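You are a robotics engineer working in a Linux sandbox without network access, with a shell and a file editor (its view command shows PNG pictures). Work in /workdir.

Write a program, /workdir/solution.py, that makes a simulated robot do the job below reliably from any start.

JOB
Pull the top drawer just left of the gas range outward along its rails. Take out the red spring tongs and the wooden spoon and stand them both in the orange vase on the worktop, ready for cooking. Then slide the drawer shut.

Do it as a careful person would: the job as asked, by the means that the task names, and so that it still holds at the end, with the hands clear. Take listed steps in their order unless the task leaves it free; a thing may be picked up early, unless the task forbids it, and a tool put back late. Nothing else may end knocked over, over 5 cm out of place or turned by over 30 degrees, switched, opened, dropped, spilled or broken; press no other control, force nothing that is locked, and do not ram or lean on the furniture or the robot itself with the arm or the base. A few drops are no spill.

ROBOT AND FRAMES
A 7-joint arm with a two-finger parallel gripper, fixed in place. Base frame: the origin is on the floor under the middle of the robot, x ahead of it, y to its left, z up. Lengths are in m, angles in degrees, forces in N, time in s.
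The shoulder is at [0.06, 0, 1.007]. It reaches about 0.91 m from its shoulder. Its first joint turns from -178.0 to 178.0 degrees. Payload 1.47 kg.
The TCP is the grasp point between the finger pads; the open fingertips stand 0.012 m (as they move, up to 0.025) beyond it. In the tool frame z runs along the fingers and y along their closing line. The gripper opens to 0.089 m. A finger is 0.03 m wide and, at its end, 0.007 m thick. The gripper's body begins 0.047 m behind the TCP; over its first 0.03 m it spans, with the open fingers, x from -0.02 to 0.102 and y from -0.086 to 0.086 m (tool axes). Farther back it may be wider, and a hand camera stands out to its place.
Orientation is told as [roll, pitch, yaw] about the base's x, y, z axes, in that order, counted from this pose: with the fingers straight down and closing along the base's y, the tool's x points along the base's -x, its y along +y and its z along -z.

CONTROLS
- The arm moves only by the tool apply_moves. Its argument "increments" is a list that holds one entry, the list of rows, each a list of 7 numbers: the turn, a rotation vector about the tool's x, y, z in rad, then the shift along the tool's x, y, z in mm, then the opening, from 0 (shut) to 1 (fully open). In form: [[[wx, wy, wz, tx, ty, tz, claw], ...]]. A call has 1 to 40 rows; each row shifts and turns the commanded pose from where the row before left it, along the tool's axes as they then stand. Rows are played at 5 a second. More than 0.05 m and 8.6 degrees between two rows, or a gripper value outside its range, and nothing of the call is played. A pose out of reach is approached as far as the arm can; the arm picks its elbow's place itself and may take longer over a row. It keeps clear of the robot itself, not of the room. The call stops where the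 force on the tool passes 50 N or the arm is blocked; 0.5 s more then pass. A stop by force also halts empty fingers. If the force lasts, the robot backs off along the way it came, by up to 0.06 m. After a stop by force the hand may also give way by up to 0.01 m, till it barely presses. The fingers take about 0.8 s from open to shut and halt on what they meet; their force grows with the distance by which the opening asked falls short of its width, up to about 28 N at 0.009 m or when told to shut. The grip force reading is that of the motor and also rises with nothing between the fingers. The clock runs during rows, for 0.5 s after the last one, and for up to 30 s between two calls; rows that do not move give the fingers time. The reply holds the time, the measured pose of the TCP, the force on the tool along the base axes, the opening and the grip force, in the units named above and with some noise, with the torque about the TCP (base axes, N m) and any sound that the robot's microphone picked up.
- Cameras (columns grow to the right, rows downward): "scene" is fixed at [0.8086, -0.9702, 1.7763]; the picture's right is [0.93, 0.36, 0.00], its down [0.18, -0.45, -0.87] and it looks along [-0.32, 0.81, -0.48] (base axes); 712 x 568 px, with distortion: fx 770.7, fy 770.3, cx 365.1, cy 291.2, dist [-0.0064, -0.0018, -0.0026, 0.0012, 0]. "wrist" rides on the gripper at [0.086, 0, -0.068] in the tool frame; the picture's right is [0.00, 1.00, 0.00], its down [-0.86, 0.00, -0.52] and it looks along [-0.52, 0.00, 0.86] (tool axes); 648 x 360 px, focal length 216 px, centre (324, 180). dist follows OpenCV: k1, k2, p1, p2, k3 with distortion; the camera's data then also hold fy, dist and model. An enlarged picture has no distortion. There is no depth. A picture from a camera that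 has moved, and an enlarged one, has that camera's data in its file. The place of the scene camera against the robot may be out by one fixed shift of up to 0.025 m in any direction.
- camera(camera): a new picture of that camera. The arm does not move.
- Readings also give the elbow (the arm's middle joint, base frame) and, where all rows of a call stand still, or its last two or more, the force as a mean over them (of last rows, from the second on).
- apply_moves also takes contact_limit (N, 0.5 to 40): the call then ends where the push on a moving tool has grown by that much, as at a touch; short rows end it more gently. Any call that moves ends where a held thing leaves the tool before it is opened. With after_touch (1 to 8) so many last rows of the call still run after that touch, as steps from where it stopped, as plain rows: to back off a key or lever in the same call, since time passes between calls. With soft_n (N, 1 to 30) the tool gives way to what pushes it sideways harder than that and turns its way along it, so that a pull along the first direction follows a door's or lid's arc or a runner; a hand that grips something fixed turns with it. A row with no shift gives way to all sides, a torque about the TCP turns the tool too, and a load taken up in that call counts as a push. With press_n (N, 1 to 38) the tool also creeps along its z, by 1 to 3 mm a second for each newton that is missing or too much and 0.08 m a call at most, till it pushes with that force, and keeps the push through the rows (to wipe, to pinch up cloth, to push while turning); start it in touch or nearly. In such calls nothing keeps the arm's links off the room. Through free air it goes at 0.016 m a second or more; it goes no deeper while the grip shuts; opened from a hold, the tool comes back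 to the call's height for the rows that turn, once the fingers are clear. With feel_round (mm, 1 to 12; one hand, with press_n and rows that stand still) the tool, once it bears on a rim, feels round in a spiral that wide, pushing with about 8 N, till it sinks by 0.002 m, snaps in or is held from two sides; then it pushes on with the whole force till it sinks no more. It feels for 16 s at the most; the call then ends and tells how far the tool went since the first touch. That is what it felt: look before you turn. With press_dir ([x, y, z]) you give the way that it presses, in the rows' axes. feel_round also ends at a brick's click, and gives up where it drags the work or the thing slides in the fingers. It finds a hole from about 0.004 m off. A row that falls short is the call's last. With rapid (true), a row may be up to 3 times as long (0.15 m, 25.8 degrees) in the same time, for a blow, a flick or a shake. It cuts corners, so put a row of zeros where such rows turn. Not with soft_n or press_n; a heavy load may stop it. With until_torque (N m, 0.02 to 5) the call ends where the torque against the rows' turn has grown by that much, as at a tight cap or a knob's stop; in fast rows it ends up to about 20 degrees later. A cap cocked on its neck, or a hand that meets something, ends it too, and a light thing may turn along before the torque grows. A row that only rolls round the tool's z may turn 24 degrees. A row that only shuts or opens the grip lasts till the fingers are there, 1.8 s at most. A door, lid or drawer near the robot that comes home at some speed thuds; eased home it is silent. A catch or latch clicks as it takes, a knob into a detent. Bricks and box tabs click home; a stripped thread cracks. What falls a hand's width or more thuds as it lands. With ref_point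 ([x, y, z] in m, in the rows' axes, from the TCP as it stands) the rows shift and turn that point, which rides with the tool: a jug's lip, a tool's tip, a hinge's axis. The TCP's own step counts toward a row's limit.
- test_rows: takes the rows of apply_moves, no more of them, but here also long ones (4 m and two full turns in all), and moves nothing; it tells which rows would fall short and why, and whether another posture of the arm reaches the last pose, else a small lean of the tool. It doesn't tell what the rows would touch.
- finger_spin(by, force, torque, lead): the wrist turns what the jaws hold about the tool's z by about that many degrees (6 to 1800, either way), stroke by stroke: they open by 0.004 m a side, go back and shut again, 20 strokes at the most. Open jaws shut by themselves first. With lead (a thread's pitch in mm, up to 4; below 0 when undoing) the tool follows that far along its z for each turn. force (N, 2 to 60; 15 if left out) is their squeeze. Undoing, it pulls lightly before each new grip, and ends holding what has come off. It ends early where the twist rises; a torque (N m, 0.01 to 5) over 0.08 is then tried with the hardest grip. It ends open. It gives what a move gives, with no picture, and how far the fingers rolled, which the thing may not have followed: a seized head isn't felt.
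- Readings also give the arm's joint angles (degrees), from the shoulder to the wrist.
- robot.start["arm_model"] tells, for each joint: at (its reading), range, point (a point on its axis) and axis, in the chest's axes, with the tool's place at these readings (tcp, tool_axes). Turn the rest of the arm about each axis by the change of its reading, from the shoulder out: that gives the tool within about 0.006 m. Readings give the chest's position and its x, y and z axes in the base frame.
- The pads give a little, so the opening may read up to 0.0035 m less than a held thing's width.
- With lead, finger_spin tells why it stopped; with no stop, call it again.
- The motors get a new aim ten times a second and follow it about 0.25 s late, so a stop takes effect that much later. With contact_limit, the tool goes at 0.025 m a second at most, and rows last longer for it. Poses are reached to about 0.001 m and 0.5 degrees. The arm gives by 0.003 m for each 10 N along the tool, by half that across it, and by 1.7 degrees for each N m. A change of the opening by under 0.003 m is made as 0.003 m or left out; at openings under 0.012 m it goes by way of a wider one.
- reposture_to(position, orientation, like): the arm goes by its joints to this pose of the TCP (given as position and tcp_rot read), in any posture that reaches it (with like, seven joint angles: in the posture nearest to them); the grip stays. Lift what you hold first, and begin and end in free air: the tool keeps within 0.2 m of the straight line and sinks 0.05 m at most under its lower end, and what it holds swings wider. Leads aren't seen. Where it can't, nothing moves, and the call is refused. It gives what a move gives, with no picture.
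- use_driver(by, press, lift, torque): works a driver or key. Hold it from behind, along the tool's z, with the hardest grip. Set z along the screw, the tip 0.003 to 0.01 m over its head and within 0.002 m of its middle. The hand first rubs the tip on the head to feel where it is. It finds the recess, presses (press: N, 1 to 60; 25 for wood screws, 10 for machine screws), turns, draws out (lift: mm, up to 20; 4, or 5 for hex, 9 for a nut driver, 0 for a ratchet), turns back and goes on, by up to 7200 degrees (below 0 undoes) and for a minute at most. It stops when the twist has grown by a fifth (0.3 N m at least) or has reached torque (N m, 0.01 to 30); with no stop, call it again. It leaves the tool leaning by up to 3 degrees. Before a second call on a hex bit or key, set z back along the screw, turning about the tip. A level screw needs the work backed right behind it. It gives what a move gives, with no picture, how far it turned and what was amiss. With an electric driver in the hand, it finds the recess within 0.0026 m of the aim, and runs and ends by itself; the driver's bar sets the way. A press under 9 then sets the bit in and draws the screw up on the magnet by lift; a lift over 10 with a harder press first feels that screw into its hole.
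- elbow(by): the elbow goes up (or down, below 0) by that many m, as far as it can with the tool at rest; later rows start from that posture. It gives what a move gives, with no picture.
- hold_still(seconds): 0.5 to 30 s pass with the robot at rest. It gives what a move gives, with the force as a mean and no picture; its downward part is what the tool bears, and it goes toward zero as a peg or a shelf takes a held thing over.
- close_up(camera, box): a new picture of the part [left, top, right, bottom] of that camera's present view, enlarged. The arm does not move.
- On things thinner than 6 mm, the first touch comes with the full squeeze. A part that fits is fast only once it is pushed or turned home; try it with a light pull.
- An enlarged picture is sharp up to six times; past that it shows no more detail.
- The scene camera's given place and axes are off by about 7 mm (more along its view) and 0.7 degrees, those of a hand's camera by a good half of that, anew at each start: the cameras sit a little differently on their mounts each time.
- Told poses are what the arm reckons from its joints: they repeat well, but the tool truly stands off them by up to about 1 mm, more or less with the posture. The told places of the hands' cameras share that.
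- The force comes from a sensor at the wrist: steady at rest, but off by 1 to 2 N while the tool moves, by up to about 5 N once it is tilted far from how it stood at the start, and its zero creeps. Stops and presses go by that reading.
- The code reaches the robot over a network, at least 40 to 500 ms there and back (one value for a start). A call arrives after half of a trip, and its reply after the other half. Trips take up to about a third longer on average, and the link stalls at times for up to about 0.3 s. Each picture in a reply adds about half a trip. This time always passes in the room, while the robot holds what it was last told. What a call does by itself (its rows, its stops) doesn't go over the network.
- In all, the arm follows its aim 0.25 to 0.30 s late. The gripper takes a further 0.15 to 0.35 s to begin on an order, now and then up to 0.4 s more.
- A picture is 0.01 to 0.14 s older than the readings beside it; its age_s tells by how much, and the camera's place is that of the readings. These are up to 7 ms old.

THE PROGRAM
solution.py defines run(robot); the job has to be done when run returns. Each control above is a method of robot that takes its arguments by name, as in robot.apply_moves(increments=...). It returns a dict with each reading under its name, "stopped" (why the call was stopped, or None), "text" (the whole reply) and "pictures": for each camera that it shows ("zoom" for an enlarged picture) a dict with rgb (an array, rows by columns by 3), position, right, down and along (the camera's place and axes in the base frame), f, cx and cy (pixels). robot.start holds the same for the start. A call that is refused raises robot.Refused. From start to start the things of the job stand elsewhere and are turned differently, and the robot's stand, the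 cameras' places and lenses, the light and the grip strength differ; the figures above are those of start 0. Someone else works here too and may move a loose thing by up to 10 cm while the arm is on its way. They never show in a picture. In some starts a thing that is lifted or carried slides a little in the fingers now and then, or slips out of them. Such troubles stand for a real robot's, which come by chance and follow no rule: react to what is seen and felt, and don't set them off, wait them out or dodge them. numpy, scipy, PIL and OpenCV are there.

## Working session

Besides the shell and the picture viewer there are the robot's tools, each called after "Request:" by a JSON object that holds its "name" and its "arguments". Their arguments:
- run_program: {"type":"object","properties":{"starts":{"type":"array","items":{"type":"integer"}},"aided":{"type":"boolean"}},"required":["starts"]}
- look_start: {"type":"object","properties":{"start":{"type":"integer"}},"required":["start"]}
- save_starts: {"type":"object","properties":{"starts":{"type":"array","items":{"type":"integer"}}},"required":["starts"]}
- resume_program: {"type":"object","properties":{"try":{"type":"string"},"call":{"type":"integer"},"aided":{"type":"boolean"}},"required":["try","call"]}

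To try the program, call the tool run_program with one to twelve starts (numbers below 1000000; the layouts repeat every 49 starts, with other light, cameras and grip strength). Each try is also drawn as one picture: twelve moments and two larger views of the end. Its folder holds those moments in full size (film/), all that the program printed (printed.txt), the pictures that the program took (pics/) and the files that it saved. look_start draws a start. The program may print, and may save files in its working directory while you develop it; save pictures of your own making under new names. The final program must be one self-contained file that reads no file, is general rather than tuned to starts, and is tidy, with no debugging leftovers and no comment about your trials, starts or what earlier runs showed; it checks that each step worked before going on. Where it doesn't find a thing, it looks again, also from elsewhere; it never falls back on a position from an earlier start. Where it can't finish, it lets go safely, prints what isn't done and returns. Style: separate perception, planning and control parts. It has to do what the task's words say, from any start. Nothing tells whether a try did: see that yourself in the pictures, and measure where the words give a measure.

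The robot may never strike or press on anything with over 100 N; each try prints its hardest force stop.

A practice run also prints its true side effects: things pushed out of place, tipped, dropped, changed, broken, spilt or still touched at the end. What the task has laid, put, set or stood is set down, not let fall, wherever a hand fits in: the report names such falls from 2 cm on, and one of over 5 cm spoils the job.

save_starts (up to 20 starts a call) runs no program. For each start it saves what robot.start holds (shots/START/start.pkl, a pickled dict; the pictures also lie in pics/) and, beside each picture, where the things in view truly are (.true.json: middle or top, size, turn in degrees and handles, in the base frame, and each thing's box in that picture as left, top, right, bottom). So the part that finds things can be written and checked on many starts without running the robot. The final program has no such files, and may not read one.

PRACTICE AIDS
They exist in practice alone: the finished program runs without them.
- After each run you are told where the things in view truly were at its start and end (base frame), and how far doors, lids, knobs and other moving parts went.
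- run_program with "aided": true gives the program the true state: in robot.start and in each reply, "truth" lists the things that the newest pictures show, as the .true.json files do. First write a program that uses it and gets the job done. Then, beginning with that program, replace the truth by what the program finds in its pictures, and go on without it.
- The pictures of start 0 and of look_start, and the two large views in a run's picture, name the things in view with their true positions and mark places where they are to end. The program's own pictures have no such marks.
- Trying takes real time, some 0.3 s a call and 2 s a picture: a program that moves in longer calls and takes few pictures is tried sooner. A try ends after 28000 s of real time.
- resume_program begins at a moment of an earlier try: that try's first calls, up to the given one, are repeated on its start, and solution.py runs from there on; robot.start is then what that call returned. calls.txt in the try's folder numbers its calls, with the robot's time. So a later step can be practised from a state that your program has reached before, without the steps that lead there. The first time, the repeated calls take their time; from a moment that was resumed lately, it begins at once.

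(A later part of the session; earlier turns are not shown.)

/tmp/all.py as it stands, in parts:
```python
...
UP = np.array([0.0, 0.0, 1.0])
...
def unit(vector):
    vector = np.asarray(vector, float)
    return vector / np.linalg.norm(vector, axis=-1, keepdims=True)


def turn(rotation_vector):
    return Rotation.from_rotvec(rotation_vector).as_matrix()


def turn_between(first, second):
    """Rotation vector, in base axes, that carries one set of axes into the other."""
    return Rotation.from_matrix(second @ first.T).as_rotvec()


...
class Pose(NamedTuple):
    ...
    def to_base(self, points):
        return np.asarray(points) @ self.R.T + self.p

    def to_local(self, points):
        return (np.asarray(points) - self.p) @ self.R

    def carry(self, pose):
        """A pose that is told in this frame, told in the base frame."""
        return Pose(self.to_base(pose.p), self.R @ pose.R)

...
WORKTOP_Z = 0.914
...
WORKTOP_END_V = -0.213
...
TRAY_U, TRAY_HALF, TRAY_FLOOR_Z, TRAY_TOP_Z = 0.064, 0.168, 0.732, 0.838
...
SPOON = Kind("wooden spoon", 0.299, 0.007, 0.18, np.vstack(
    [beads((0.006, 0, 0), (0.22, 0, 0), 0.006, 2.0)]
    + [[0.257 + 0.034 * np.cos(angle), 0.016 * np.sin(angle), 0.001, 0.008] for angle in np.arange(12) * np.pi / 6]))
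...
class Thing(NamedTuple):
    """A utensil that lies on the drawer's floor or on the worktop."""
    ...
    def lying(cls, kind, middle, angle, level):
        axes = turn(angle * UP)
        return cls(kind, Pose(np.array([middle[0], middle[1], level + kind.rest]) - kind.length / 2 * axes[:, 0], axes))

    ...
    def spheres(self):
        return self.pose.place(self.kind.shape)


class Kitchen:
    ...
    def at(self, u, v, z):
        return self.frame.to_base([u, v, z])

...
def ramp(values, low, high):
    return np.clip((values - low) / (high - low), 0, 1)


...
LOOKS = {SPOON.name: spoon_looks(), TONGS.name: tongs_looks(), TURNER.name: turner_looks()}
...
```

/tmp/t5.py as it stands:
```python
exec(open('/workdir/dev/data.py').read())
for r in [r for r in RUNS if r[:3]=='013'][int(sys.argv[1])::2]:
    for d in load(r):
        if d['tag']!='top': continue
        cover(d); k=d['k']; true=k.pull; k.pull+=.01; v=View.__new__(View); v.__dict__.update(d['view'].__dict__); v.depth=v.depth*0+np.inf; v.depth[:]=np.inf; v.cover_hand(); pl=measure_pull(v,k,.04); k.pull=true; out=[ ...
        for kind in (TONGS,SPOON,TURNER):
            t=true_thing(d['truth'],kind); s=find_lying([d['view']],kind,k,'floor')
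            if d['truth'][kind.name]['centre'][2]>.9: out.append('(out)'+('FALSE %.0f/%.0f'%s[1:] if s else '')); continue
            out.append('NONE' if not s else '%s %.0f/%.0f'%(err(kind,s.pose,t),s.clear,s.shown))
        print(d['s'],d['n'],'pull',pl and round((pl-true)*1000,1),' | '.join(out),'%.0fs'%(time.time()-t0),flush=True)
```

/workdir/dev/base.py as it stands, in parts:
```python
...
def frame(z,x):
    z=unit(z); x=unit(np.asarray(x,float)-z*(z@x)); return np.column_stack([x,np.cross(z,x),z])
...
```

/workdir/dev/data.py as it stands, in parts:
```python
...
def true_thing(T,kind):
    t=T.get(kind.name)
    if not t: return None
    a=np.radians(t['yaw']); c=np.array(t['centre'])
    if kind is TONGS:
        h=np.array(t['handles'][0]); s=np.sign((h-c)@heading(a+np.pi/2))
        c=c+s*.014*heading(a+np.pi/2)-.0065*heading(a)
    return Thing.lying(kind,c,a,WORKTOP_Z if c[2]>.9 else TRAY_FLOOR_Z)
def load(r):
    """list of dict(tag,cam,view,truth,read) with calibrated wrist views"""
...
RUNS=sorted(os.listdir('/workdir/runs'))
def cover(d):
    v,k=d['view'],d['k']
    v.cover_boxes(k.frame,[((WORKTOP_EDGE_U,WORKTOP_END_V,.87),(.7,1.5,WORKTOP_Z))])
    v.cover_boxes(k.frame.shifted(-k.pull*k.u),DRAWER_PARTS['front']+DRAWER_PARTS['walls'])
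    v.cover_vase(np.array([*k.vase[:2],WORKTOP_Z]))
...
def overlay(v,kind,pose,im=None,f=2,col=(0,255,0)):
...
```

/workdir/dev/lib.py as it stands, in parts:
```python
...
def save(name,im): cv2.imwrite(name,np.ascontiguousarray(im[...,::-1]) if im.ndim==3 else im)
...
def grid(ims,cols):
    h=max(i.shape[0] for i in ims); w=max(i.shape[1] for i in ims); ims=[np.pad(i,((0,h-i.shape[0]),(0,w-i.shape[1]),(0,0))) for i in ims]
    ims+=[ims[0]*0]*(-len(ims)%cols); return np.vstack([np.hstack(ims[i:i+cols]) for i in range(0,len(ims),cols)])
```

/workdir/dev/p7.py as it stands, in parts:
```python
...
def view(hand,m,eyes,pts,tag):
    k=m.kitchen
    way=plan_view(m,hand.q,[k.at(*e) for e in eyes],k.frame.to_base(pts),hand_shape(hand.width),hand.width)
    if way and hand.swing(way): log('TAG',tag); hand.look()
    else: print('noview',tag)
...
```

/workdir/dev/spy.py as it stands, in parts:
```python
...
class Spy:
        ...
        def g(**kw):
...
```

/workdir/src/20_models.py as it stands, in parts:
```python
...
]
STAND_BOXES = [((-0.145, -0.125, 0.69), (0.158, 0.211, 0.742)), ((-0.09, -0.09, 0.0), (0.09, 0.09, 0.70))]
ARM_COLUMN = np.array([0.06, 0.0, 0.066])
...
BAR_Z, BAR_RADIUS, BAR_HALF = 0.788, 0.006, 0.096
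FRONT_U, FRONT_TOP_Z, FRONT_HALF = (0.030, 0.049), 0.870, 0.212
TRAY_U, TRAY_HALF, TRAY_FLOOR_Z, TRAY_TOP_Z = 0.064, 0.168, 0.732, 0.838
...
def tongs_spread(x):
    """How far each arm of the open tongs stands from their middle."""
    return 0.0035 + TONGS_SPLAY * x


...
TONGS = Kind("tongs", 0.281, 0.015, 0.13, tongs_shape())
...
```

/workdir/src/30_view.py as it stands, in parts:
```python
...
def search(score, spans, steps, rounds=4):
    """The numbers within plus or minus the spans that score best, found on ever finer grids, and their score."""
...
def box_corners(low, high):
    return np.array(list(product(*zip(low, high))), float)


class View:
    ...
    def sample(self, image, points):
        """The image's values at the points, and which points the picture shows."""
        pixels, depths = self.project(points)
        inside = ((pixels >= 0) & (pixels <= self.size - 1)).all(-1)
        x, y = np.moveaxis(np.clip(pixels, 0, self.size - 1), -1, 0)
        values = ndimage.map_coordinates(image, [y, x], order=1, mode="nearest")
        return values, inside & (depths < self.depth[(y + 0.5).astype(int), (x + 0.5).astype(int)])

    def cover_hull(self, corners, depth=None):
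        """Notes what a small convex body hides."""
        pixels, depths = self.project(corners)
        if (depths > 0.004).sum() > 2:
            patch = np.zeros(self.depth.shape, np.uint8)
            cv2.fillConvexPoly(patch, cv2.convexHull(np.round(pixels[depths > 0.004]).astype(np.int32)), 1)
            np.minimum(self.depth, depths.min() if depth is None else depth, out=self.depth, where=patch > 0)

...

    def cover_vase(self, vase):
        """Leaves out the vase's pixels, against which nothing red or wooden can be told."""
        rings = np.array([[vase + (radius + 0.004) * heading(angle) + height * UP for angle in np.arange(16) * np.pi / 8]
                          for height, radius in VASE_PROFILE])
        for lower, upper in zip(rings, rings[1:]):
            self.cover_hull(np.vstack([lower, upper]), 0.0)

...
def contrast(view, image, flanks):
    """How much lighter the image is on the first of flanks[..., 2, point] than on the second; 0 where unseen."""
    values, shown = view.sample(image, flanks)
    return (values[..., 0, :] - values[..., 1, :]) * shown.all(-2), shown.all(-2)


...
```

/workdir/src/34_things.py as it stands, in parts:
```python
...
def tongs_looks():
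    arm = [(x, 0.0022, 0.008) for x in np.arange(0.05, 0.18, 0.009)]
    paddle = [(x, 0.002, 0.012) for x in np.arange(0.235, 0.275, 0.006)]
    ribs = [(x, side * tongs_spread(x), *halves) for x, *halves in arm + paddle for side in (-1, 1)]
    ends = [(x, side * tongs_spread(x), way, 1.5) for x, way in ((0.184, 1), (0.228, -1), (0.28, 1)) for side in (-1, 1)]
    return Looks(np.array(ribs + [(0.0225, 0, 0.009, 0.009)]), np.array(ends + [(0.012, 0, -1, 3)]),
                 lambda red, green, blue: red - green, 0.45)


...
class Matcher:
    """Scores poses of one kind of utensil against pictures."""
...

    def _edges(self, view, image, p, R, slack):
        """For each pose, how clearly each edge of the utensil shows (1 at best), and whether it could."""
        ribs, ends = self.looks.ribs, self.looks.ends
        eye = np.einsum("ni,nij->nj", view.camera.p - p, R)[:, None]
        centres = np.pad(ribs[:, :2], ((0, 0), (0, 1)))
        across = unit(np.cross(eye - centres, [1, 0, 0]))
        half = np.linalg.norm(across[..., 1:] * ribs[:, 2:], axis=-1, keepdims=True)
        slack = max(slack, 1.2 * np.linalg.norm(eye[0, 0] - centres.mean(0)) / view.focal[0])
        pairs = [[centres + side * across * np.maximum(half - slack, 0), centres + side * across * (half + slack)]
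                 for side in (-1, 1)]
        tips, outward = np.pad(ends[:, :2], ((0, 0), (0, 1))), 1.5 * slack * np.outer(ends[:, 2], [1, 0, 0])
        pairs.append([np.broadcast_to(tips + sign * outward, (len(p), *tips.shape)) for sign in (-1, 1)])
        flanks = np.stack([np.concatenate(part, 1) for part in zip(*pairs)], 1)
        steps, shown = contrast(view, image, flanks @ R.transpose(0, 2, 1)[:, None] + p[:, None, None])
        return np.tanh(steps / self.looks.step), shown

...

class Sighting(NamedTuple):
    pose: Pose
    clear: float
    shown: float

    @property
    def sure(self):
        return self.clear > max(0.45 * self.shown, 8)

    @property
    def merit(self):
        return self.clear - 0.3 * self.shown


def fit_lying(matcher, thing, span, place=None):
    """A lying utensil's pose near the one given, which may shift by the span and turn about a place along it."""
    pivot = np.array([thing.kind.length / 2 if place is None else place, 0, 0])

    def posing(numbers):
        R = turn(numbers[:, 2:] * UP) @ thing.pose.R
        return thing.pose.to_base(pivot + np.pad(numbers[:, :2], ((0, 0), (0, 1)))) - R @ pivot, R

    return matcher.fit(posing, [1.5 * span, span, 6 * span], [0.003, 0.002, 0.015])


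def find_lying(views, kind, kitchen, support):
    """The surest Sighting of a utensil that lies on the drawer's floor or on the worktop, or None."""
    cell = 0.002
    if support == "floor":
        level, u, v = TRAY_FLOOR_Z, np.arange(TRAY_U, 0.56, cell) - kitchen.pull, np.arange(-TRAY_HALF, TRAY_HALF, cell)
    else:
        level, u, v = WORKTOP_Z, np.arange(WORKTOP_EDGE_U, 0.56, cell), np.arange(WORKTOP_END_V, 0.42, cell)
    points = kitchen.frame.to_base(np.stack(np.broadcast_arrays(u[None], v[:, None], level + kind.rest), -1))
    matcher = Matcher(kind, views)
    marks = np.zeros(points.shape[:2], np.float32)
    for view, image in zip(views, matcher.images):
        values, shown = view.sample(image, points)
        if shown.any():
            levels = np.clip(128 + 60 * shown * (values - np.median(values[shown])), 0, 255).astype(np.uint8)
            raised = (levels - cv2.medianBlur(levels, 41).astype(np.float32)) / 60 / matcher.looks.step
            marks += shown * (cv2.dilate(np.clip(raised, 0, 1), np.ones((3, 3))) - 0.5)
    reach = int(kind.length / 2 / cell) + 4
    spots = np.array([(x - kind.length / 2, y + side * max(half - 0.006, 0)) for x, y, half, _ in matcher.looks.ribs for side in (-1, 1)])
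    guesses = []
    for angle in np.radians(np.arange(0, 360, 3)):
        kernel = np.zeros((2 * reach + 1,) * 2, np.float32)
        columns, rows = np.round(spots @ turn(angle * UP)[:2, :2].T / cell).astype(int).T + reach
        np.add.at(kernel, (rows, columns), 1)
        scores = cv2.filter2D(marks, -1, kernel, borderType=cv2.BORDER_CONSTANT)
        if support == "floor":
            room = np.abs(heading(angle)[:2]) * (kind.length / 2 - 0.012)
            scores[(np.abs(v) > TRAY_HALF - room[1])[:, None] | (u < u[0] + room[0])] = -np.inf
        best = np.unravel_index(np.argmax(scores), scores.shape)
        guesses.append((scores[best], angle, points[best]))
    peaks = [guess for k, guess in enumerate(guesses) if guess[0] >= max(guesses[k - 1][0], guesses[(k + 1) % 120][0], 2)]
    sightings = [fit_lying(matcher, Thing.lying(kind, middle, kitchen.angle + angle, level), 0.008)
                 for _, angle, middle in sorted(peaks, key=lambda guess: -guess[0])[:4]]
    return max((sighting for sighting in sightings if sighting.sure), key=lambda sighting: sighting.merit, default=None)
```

View /tmp/v/a.png

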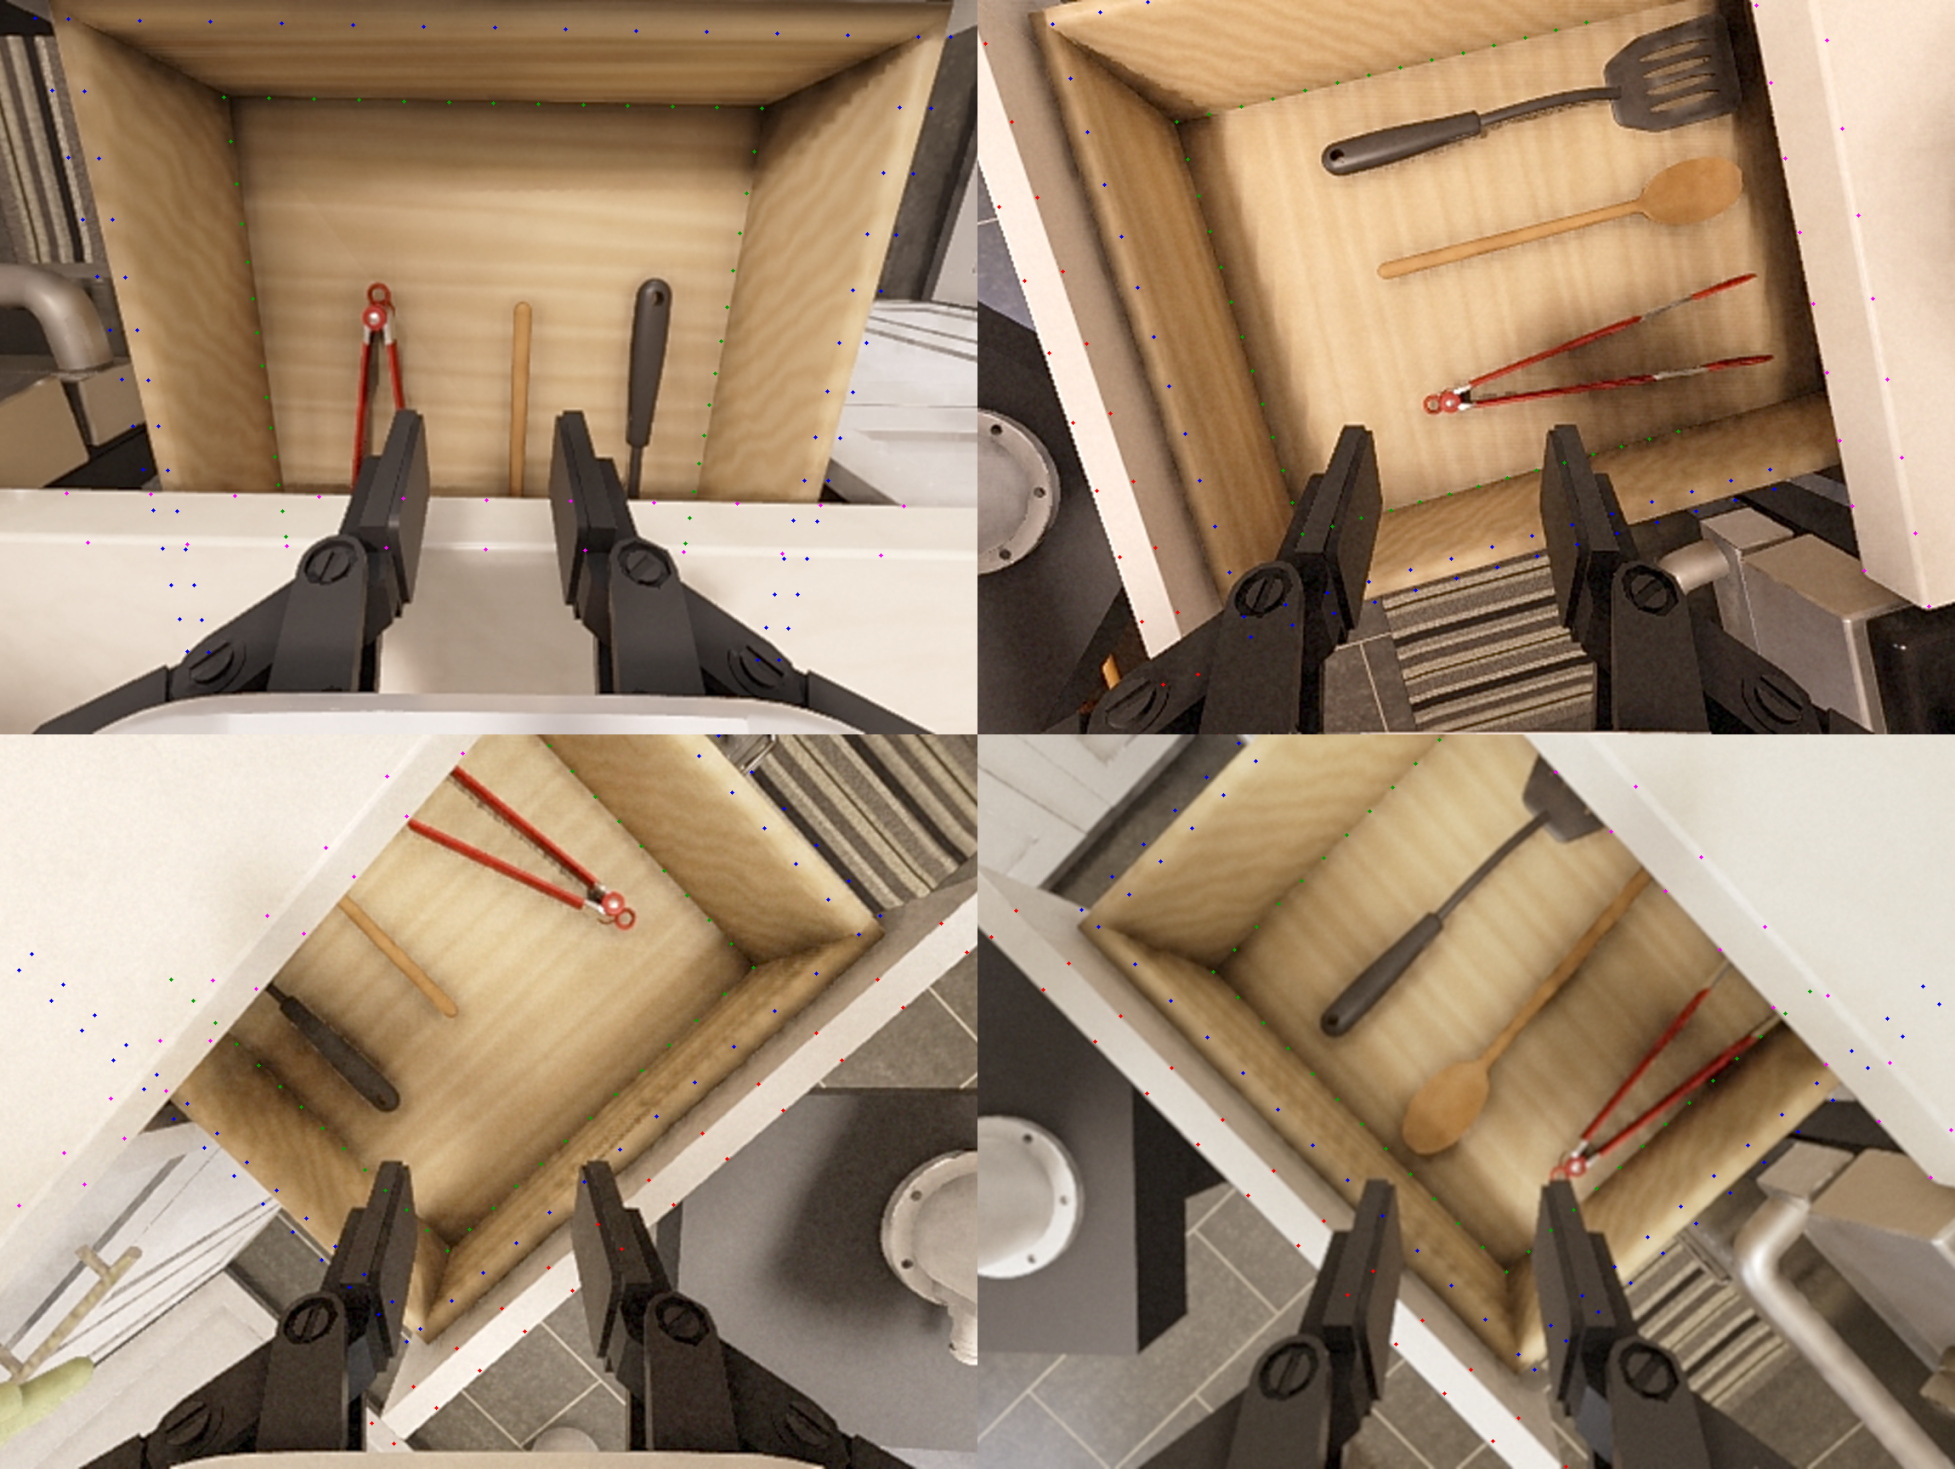

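```bash
cd /workdir && python - <<'E'
s=open('/workdir/src/20_models.py').read()
s=s.replace("(0.030, 0.049), 0.870, 0.212","(0.035, 0.052), 0.870, 0.212").replace("(0.158, 0.211, 0.742)","(0.162, 0.215, 0.742)")
open('/workdir/src/20_models.py','w').write(s)
s=open('/workdir/src/34_things.py').read()
s=s.replace("np.array(ribs + [(0.0225, 0, 0.009, 0.009)]), np.array(ends + [(0.012, 0, -1, 3)])","np.array(ribs + [(0.006, 0, 0.007, 0.003), (0.0225, 0, 0.008, 0.009)]), np.array(ends + [(0.0, 0, -1, 3)])")
a=s.index('    def _edges'); b=s.index('class Sighting')
s=s[:a]+'''    def _marks(self, view, image, p, R, slack):
        """For each pose, how clearly each rib and end of the utensil shows (1 at best), and whether it could."""
        ribs, ends = self.looks.ribs, self.looks.ends
        eye = np.einsum("ni,nij->nj", view.camera.p - p, R)[:, None]
        centres = np.pad(ribs[:, :2], ((0, 0), (0, 1)))
        across = unit(np.cross(eye - centres, [1, 0, 0]))
        half = np.linalg.norm(across[..., 1:] * ribs[:, 2:], axis=-1, keepdims=True)
        slack = max(slack, 1.2 * np.linalg.norm(eye[0, 0] - centres.mean(0)) / view.focal[0])
        pairs = [[centres + side * across * np.maximum(half - slack, 0), centres + side * across * (half + slack)]
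                 for side in (-1, 1)]
        tips, outward = np.pad(ends[:, :2], ((0, 0), (0, 1))), 1.3 * slack * np.outer(ends[:, 2], [1, 0, 0])
        pairs.append([np.broadcast_to(tips + sign * outward, (len(p), *tips.shape)) for sign in (-1, 1)])
        flanks = np.stack([np.concatenate(part, 1) for part in zip(*pairs)], 1)
        steps, shown = contrast(view, image, flanks @ R.transpose(0, 2, 1)[:, None] + p[:, None, None])
        left, right, tip = np.split(np.tanh(steps / self.looks.step), [len(ribs), 2 * len(ribs)], 1)
        left_shown, right_shown, tip_shown = np.split(shown, [len(ribs), 2 * len(ribs)], 1)
        both = left_shown & right_shown
        return np.hstack([both * (np.minimum(left, right) + 0.25 * np.abs(left - right)), tip]), np.hstack([both, tip_shown])

    def evidence(self, p, R, slack):
        """For each pose, the weight of the marks that show and the weight of those that could."""
        weights = np.concatenate([np.full(len(self.looks.ribs), 2.0), self.looks.ends[:, 3]])
        marks = [self._marks(view, image, p, R, slack) for view, image in zip(self.views, self.images)]
        return sum(clear @ weights for clear, _ in marks), sum(shown @ weights for _, shown in marks)

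    def fit(self, posing, spans, steps, doubt=1.0):
        """The Sighting that fits best among the poses that posing makes of numbers near zero."""
        spans, steps, best, usual = np.array(spans), np.array(steps), np.zeros(len(spans)), 0.5

        def score(numbers, slack):
            clear, shown = self.evidence(*posing(numbers), slack)
            return clear - usual * shown - doubt * ((numbers / spans) ** 2).sum(1)

        for slack, reach, step in ((0.003, spans, steps), (0.0012, 2 * steps, steps / 2)):
            best = best + search(lambda changes: score(best + changes, slack), reach, step, 2)[0]
            clear, shown = self.evidence(*posing(best[None]), 0.0012)
            usual = 0.85 * clear[0] / max(shown[0], 1)
        p, R = posing(best[None])
        clear, shown = self.evidence(p, R, 0.003)
        return Sighting(Pose(p[0], R[0]), float(clear[0]), float(shown[0]))


'''+s[b:]
s=s.replace("return matcher.fit(posing, [1.5 * span, span, 6 * span], [0.003, 0.002, 0.015])","return matcher.fit(posing, [3 * span, span, 6 * span], [0.004, 0.002, 0.016])")
s=s.replace("""        values, shown = view.sample(image, points)
        if shown.any():""","""        values, shown = view.sample(image, points)
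        shown &= view.sample(image, view.camera.p + (points - view.camera.p) * (1 + 0.004 / (view.camera.p[2] - level)))[1]
        if shown.any():""") if 0 else s
open('/workdir/src/34_things.py','w').write(s)
s=open('/workdir/src/30_view.py').read()
s=s.replace('''    def cover_vase(self''','''    def cover_tongs(self, pose):
        """Leaves out the pixels of the tongs, whose arms could be taken for the spoon's handle."""
        for side in (-1, 1):
            corners = box_corners((0, -0.005, -0.012), (TONGS.length, 0.005, 0.012))
            corners[:, 1] += side * tongs_spread(corners[:, 0])
            self.cover_hull(pose.to_base(corners), 0.0)

    def cover_vase(self''')
open('/workdir/src/30_view.py','w').write(s)
s=open('/tmp/t5.py').read().replace("v.depth=v.depth*0+np.inf; v.depth[:]=np.inf","v.depth=np.full_like(v.depth,np.inf)").replace("            if d['truth'][kind.name]['centre'][2]>.9","            if s and kind is TONGS: d['view'].cover_tongs(s.pose)\n            if d['truth'][kind.name]['centre'][2]>.9")
open('/tmp/t5.py','w').write(s)
E
(OMP_NUM_THREADS=1 python /tmp/t5.py 0 > /tmp/o1 2>&1 &  OMP_NUM_THREADS=1 python /tmp/t5.py 1 > /tmp/o2 2>&1; wait); cat /tmp/o1 /tmp/o2
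```

```text
14 13 pull -0.4 [-6.3 -3.1 -1.7] 59/61 | [200.9   0.6   1. ] 44/68 | [-1.6 -5.2 12.3] 42/46 1s
20 15 pull 2.0 [-7.  -1.1 -1.1] 60/65 | [ 8.4  4.5 -0.3] 57/73 | [-3.8 -0.1  0.9] 41/48 1s
26 26 pull 1.0 [-4.3 -3.8  5.2] 58/61 | NONE | [-6.8 -3.  -0.4] 28/34 1s
37 14 pull None [-3.7 -1.   0.9] 34/35 | NONE | [-6.1 -0.2  6.5] 31/34 1s
43 15 pull -1.6 [ 1.  -2.1  0.1] 62/63 | [-0.5  0.3 -1.4] 37/40 | [-1.8 -2.6  5.7] 33/34 1s
6 26 pull 2.0 [-2.9 -1.8 -0.9] 100/104 | [-1.7 -0.3  0.1] 72/83 | [-6.5 -0.8 -2.9] 54/68 1s
2 15 pull None [ 1.  -2.2 -1.8] 97/101 | [-1.9  2.8 -0.2] 66/71 | [-0.3 -1.3 -2.3] 50/60 1s
25 14 pull 0.2 [ 0.  -1.7  0.5] 93/99 | [ 0.  -1.8  3. ] 58/66 | [-6.  -1.8  6.6] 45/48 1s
25 122 pull 1.0 (out) | [-1.   0.6 -1.4] 68/80 | [-8.1  0.4  0.4] 48/58 1s
34 26 pull 0.6 [-3.9  5.6  3.8] 70/84 | [-6.   2.9  1.6] 49/52 | [-1.1  1.2  6.4] 38/46 1s
41 30 pull 0.4 [-3.4 -3.9 -0.3] 84/85 | [0.  0.7 2. ] 49/54 | [-6.4 -1.   6.2] 41/48 1s
5 13 pull None [-0.6 -2.2 -2.6] 98/101 | [-1.7  1.2  3.1] 75/83 | [-1.  -4.1 -3.1] 48/58 1s
5 55 pull -2.4 (out) | [-4.1 -3.3 -0. ] 72/83 | [0.5 1.2 1.2] 58/68 1s
7 15 pull -2.0 [ 0.6 -0.8 -4. ] 94/100 | [-1.2  0.1  1.6] 76/83 | [-0.7 -1.4 -1.4] 57/68 1s
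```

```bash
cd /workdir && python - <<'E'
import numpy as np,glob
for f in sorted(glob.glob('/workdir/runs/*/cal.npy')): print(f.split('/')[3],(np.load(f)*1000).round(1))
E
cat > /tmp/t6.py <<'E'
exec(open('/workdir/dev/data.py').read())
src=open('/workdir/src/34_things.py').read().replace("    reach = int(kind.length","    global MARKS; MARKS=marks\n    reach = int(kind.length").replace("    sightings = [fit","    print([(round(float(g[0]),1),round(np.degrees(g[1])),kitchen.frame.to_local(g[2]).round(2)[:2].tolist()) for g in sorted(peaks,key=lambda g:-g[0])[:5]])\n    sightings = [fit")
exec(src)
ims=[]
for s in (26,37,14):
    d=[d for d in load('013_start%d'%s) if d['tag']=='top'][0]; cover(d); k=d['k']; v=d['view']; im=None
    v.cover_tongs(true_thing(d['truth'],TONGS).pose); print(k.frame.to_local(true_thing(d['truth'],SPOON).ends.mean(0)))
    find_lying([v],SPOON,k,'floor'); ims.append(cv2.resize(np.repeat((128+250*MARKS).clip(0,255).astype(np.uint8)[::-1,:,None],3,2),None,fx=2,fy=2))
save('/tmp/v/a.png',grid(ims,3))
E
OMP_NUM_THREADS=1 python /tmp/t6.py
```

```text
013_start14 [2.1 4.4 0.3 2.4]
013_start2 [ 0.8 -2.6  0.5  2.1]
013_start20 [-0.3 -5.7  7.2 -0.8]
013_start25 [1.6 3.2 2.2 5.4]
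013_start26 [-1.  -1.7 -2.   1.6]
013_start34 [ 1.7 -1.4 -0.7 -4.4]
013_start37 [ 0.2  1.9 -3.2 -3.8]
013_start41 [-3.2  0.   5.7  0.8]
013_start43 [ 5.1  4.2  7.8 -1.2]
013_start5 [-0.3  3.4  3.3 -0.4]
013_start6 [ 2.2 -0.5  0.1  1. ]
013_start7 [ 4.2 -0.1  8.4  0.2]
[0.10323759 0.01979899 0.739     ]
[(26.0, 90, [-0.18, 0.03]), (25.6, 270, [-0.18, -0.02]), (25.0, 0, [-0.02, -0.17]), (17.0, 180, [-0.05, -0.17]), (16.0, 6, [0.09, 0.03])]
[0.098 0.021 0.739]
[(25.3, 0, [0.01, -0.17]), (22.2, 270, [-0.17, -0.03]), (21.1, 180, [-0.04, -0.17]), (18.9, 90, [-0.17, 0.03]), (18.3, 354, [0.08, 0.01])]
[0.05  0.02  0.739]
[(25.0, 0, [0.02, -0.17]), (22.3, 270, [-0.17, 0.02]), (20.4, 87, [-0.17, 0.02]), (20.3, 177, [-0.04, 0.02]), (20.1, 186, [-0.04, 0.02])]
```

View /tmp/v/a.png

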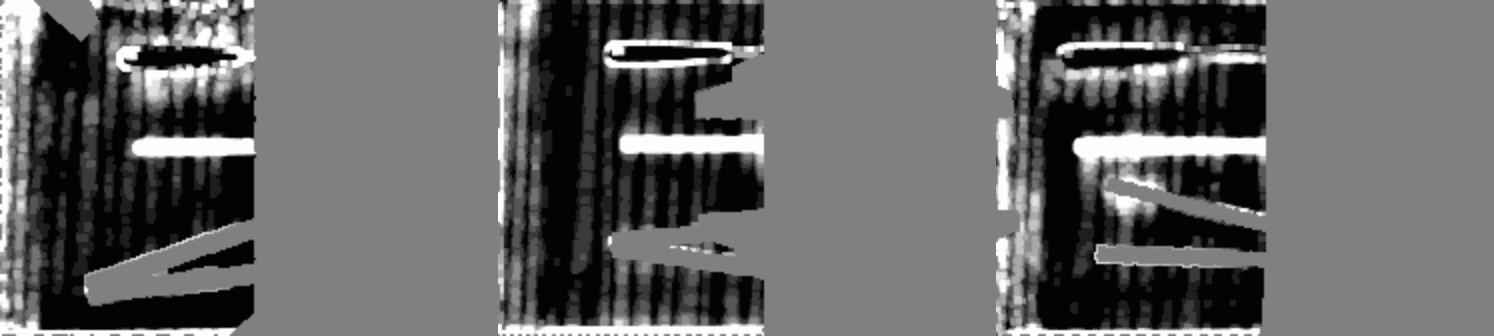

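```bash
cd /workdir && python - <<'E'
s=open('/workdir/src/34_things.py').read()
a=s.index('def find_lying')
s=s[:a]+'''def ridge_marks(maps, shift, step):
    """From -1 to 1, how far each cell of the maps stands out from the two that lie the shift away; 0 where unseen."""
    marks = 0
    for values, shown in maps:
        sides = np.maximum(np.roll(values, shift, (0, 1)), np.roll(values, -shift, (0, 1)))
        raised = cv2.dilate(ramp(values - sides, 0, step).astype(np.float32), np.ones((3, 3)))
        marks = marks + (2 * raised - 1) * (shown & np.roll(shown, shift, (0, 1)) & np.roll(shown, -shift, (0, 1)))
    return marks


def find_lying(views, kind, kitchen, support):
    """The surest Sighting of a utensil that lies on the drawer's floor or on the worktop, or None."""
    if support == "floor":
        level, low, high = TRAY_FLOOR_Z, (TRAY_U - kitchen.pull, -TRAY_HALF), (0.56 - kitchen.pull, TRAY_HALF)
    else:
        level, low, high = WORKTOP_Z, (-0.1, WORKTOP_END_V - 0.1), (0.62, 0.5)
    cell, matcher = 0.002, Matcher(kind, views)
    cells = np.stack(np.meshgrid(*(np.arange(first - 0.02, last + 0.02, cell) for first, last in zip(low, high))), -1)
    points = kitchen.frame.to_base(np.pad(cells, ((0, 0), (0, 0), (0, 1)), constant_values=level + kind.rest))
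    maps = [view.sample(image, points) for view, image in zip(views, matcher.images)]
    ribs = matcher.looks.ribs[matcher.looks.ribs[:, 2] <= 0.01]
    spots = np.vstack([ribs[:, :2], [(-0.012, 0), (-0.02, 0), (-0.028, 0)]]) - (kind.length / 2, 0)
    weights = np.concatenate([np.ones(len(ribs)), np.full(3, -0.5)])
    flank, reach = max(np.median(ribs[:, 2]) + 0.005, 0.01), int((kind.length / 2 + 0.035) / cell)
    guesses = []
    for angle in np.radians(np.arange(0, 360, 3)):
        axes = turn(angle * UP)[:2, :2]
        marks = ridge_marks(maps, np.round(axes[::-1, 1] * flank / cell).astype(int), matcher.looks.step)
        kernel = np.zeros((2 * reach + 1,) * 2, np.float32)
        columns, rows = np.round(spots @ axes.T / cell).astype(int).T + reach
        np.add.at(kernel, (rows, columns), weights)
        room = np.abs(axes[:, 0]) * (kind.length / 2 - 0.012)
        fits = ((cells > low + room) & (cells < high - room)).all(-1)
        scores = np.where(fits, cv2.filter2D(marks, -1, kernel, borderType=cv2.BORDER_CONSTANT), 0)
        best = np.unravel_index(np.argmax(scores), scores.shape)
        guesses.append((scores[best], angle, points[best]))
    peaks = [guess for before, guess, after in zip(guesses[-1:] + guesses, guesses, guesses[1:] + guesses)
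             if guess[0] >= max(before[0], after[0], 2)]
    sightings = [fit_lying(matcher, Thing.lying(kind, middle, kitchen.angle + angle, level), 0.008)
                 for _, angle, middle in sorted(peaks, key=lambda guess: -guess[0])[:5]]
    return max((sighting for sighting in sightings if sighting.sure), key=lambda sighting: sighting.merit, default=None)


'''
s=s.replace("return self.clear - 0.3 * self.shown","return self.clear - 0.55 * self.shown")
open('/workdir/src/34_things.py','w').write(s)
E
(OMP_NUM_THREADS=1 python /tmp/t5.py 0 > /tmp/o1 2>&1 &  OMP_NUM_THREADS=1 python /tmp/t5.py 1 > /tmp/o2 2>&1; wait); cat /tmp/o1 /tmp/o2
cat > /tmp/t9.py <<'E'
exec(open('/workdir/dev/data.py').read())
# local fits in the aim views: error at the grip
for r in [r for r in RUNS if r[:3]=='013'][int(sys.argv[1])::2]:
    out=[]
    for d in load(r):
        if d['tag']!='aim': continue
        cover(d); v=d['view']; ts=[true_thing(d['truth'],kd) for kd in (TONGS,SPOON) if d['truth'][kd.name]['tilt']<20 and not(.95<d['truth'][kd.name]['centre'][2])]
        aim=v.tool.p+v.tool.R[:,2]*.01
        t=min(ts,key=lambda t:np.linalg.norm(t.spheres[:,:2]-aim[:2],axis=1).min())
        if t.kind is SPOON and d['truth']['tongs']['centre'][2]<.95: v.cover_tongs(true_thing(d['truth'],TONGS).pose)
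        L=np.clip(t.pose.to_local(aim)[0],0,.28); t0=Thing(t.kind,t.pose.carry(Pose(np.array([.004,.003,0]),turn(-.01*UP))))
        s=fit_lying(Matcher(t.kind,[v]),t0,.008,L); e=t.pose.to_local(s.pose.to_base([L,0,0]))-[L,0,0]
        out.append('%s%s z%.0f (%.0f %.1f %.1f°) %.0f/%.0f'%(t.kind.name[0],'' if s.sure else '!',(v.tool.p[2]-t.level)*1000,e[0]*1e3,e[1]*1e3,np.degrees(turn_between(t.pose.R,s.pose.R)[2]),s.clear,s.shown))
    print(r[9:],' '.join(out),flush=True)
E
(OMP_NUM_THREADS=1 python /tmp/t9.py 0 > /tmp/o1 2>&1 &  OMP_NUM_THREADS=1 python /tmp/t9.py 1 > /tmp/o2 2>&1; wait); cat /tmp/o1 /tmp/o2
```

```text
14 13 pull -0.4 [-6.3 -3.1 -1.7] 59/61 | [-0.5  0.   2.4] 48/50 | [-2.  -4.4  9.2] 41/46 2s
20 15 pull 2.0 [-7.  -1.1 -1.1] 60/65 | [-2.8  4.4 -0.4] 56/71 | [-3.8 -0.1  0.9] 41/48 2s
26 26 pull 1.0 [-4.3 -3.8  5.2] 58/61 | [-7.8 -0.7  4. ] 30/32 | [-6.8 -3.6  2.2] 28/34 2s
37 14 pull None [-3.5 -1.4  4.3] 34/35 | [-6.1  1.8  1.8] 36/38 | [-6.5 -0.3  6.9] 33/36 2s
43 15 pull -1.6 [ 0.7 -2.  -0.1] 62/63 | [-2.7 -0.6 -0. ] 39/42 | [-0.8 -0.6 -1.5] 32/34 2s
6 26 pull 2.0 [-2.9 -1.8 -0.9] 100/104 | [-2.3 -0.3  0.1] 74/83 | [-6.9 -0.8 -2.9] 54/68 2s
2 15 pull None [ 1.  -2.2 -1.8] 97/101 | [-1.4  2.7 -0.5] 66/71 | [ 0.1 -1.2 -2.8] 50/60 2s
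25 14 pull 0.2 [-0.4 -1.7  0.5] 93/99 | [-0.4 -1.7  2.1] 58/66 | [-5.6 -1.8  6.6] 45/48 2s
25 122 pull 1.0 (out) | [-0.4  0.7 -1.6] 68/80 | [-8.1  0.4  0.4] 48/58 2s
34 26 pull 0.6 [-3.8  5.8  3.9] 67/82 | [-5.9  2.8  1.8] 49/52 | [-1.1  1.2  6.4] 38/46 2s
41 30 pull 0.4 [-3.4 -3.9 -0.3] 84/85 | [0.5 0.8 1.6] 49/54 | [-5.9  0.7 -0.3] 40/48 2s
5 13 pull None [-1.  -2.3 -2.7] 98/101 | [-1.3  1.2  3.1] 75/83 | [-1.  -4.1 -3.1] 48/58 2s
5 55 pull -2.4 (out) | [-4.1 -3.3 -0. ] 72/83 | [0.9 1.2 1.2] 58/68 2s
7 15 pull -2.0 [ 0.6 -0.8 -4. ] 94/100 | [-0.6  0.1  2. ] 75/83 | [-0.7 -1.4 -1.4] 57/68 2s
14 t z172 (-4 1.0 0.1°) 84/104 t z69 (2 -1.2 0.5°) 48/80
20 t z172 (-1 -3.0 -0.0°) 65/76 t z69 (0 -2.9 -0.6°) 44/62 t z104 (-4 -1.7 -0.0°) 73/77 t z62 (-3 -1.3 0.2°) 64/68 w z164 (-1 1.3 -1.0°) 64/83 w z62 (1 1.7 -1.0°) 66/80 w z104 (2 1.8 -0.1°) 81/83 w z61 (4 1.4 0.1°) 79/83
26 t z171 (1 -2.6 0.7°) 90/101 t z69 (-2 -3.0 0.5°) 69/84 t z103 (-3 -1.3 -0.0°) 78/79 t z62 (-2 -0.9 -0.0°) 64/66 w z168 (6 2.1 -0.2°) 50/83 w! z65 (-8 0.2 -0.7°) 37/83 w z104 (1 0.0 0.7°) 81/83 w z62 (2 0.2 0.8°) 82/83
37 
43 w z165 (-3 1.3 -0.6°) 57/83 w z61 (-4 0.5 -0.4°) 60/74 w z104 (2 2.4 0.2°) 26/27 w z61 (4 1.4 0.2°) 18/19
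6 t z166 (-0 -1.9 -0.1°) 93/97 t z64 (-4 -1.9 0.1°) 74/80 t z167 (-8 -0.2 -0.1°) 75/82 t z64 (-6 -0.5 -0.1°) 64/69 w z163 (-1 -0.3 -0.1°) 72/83 w z63 (7 1.2 0.7°) 48/67 w z164 (7 -0.2 0.3°) 58/63 w z62 (8 -1.0 -0.8°) 34/37
2 t z164 (-3 -1.5 -0.1°) 87/90 t z62 (-9 -2.0 -0.0°) 72/80 t z165 (-5 -2.1 -0.2°) 79/81 t z62 (-2 -0.7 0.1°) 54/55 t z172 (-2 -1.0 0.1°) 83/85 t z68 (2 -1.3 0.4°) 45/48 w z164 (4 -0.2 0.1°) 75/83 w z62 (2 0.4 -0.4°) 75/83
25 t z171 (-0 -0.7 -0.0°) 82/85 t z68 (-0 -1.7 0.3°) 73/78 t z166 (-2 -0.9 0.1°) 94/97 t z63 (-4 -1.5 0.4°) 72/78 t z107 (-2 -2.5 -0.2°) 66/68 t z65 (-4 -2.2 -0.2°) 47/50 t z107 (-4 -1.4 0.3°) 65/66 t z65 (-4 -1.5 0.3°) 47/50 w z167 (5 0.4 0.3°) 73/79 w z63 (10 1.0 1.2°) 46/57 w z166 (-2 -0.7 0.2°) 56/62 w z64 (-6 -0.4 0.4°) 48/54 w z166 (-2 0.5 0.6°) 56/62 w z64 (-2 1.1 0.2°) 47/54 w z106 (3 -0.4 -0.2°) 71/83 w z63 (2 -0.4 -0.0°) 71/71
34 t z172 (-3 -1.7 -0.2°) 87/92 t z69 (0 -1.3 -0.4°) 62/68 t z164 (-1 -0.1 -0.4°) 85/88 t z62 (-3 -0.1 -0.1°) 68/72 t z104 (-2 -2.1 -0.5°) 75/77 t z61 (-1 -2.1 -0.5°) 66/68 w z169 (18 1.6 -0.1°) 59/79 w z66 (-6 0.6 0.2°) 52/73 w z106 (2 1.4 0.4°) 48/49 w z63 (4 1.4 0.8°) 33/33
41 t z164 (-3 -0.4 0.4°) 54/55 t z62 (-2 -1.1 0.4°) 45/47 w z158 (-5 1.3 -1.1°) 17/26 w z43 (-3 2.5 -0.6°) 40/42 w z167 (10 0.4 -0.3°) 61/67 w z66 (19 1.6 0.1°) 45/63 w z104 (4 1.6 0.2°) 40/41 w z61 (7 2.2 0.6°) 37/37
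5 t z164 (-3 1.1 -0.0°) 77/79 t z62 (-0 0.1 0.2°) 59/62 w z165 (2 1.0 1.2°) 56/61 w z61 (5 2.0 0.3°) 34/37 w z164 (-1 0.7 1.3°) 48/59 w z62 (8 2.2 1.1°) 24/35
7 t z167 (-2 -1.4 -0.2°) 74/76 t z65 (-1 -0.9 -0.5°) 57/60 w z167 (2 -0.2 -0.3°) 49/55 w z63 (-2 -0.3 0.3°) 26/33
```

```bash
cd /workdir && cat > /tmp/t6.py <<'E'
exec(open('/workdir/dev/data.py').read())
ims=[]
for s,i in ((26,5),(41,5),(34,6),(25,9),(5,5),(2,1)):
    d=[d for d in load('013_start%d'%s) if d['tag']=='aim'][i]; cover(d); k=d['k']; v=d['view']; kind=SPOON if s!=2 else TONGS
    t=true_thing(d['truth'],kind); v.depth[:]=9; im=overlay(v,kind,t.pose,None,2)[:,350:950]
    c=LOOKS[kind.name].colour(*v.logs); c=cv2.resize(np.repeat((128+300*(c-np.median(c[100:260,250:400]))).clip(0,255).astype(np.uint8)[...,None],3,2),None,fx=2,fy=2)[:,500:800]
    ims.append(np.hstack([im[:,100:500],c[:,30:270]]))
save('/tmp/v/a.png',grid(ims,3))
E
OMP_NUM_THREADS=1 python /tmp/t6.py
```

```text
(no output)
```

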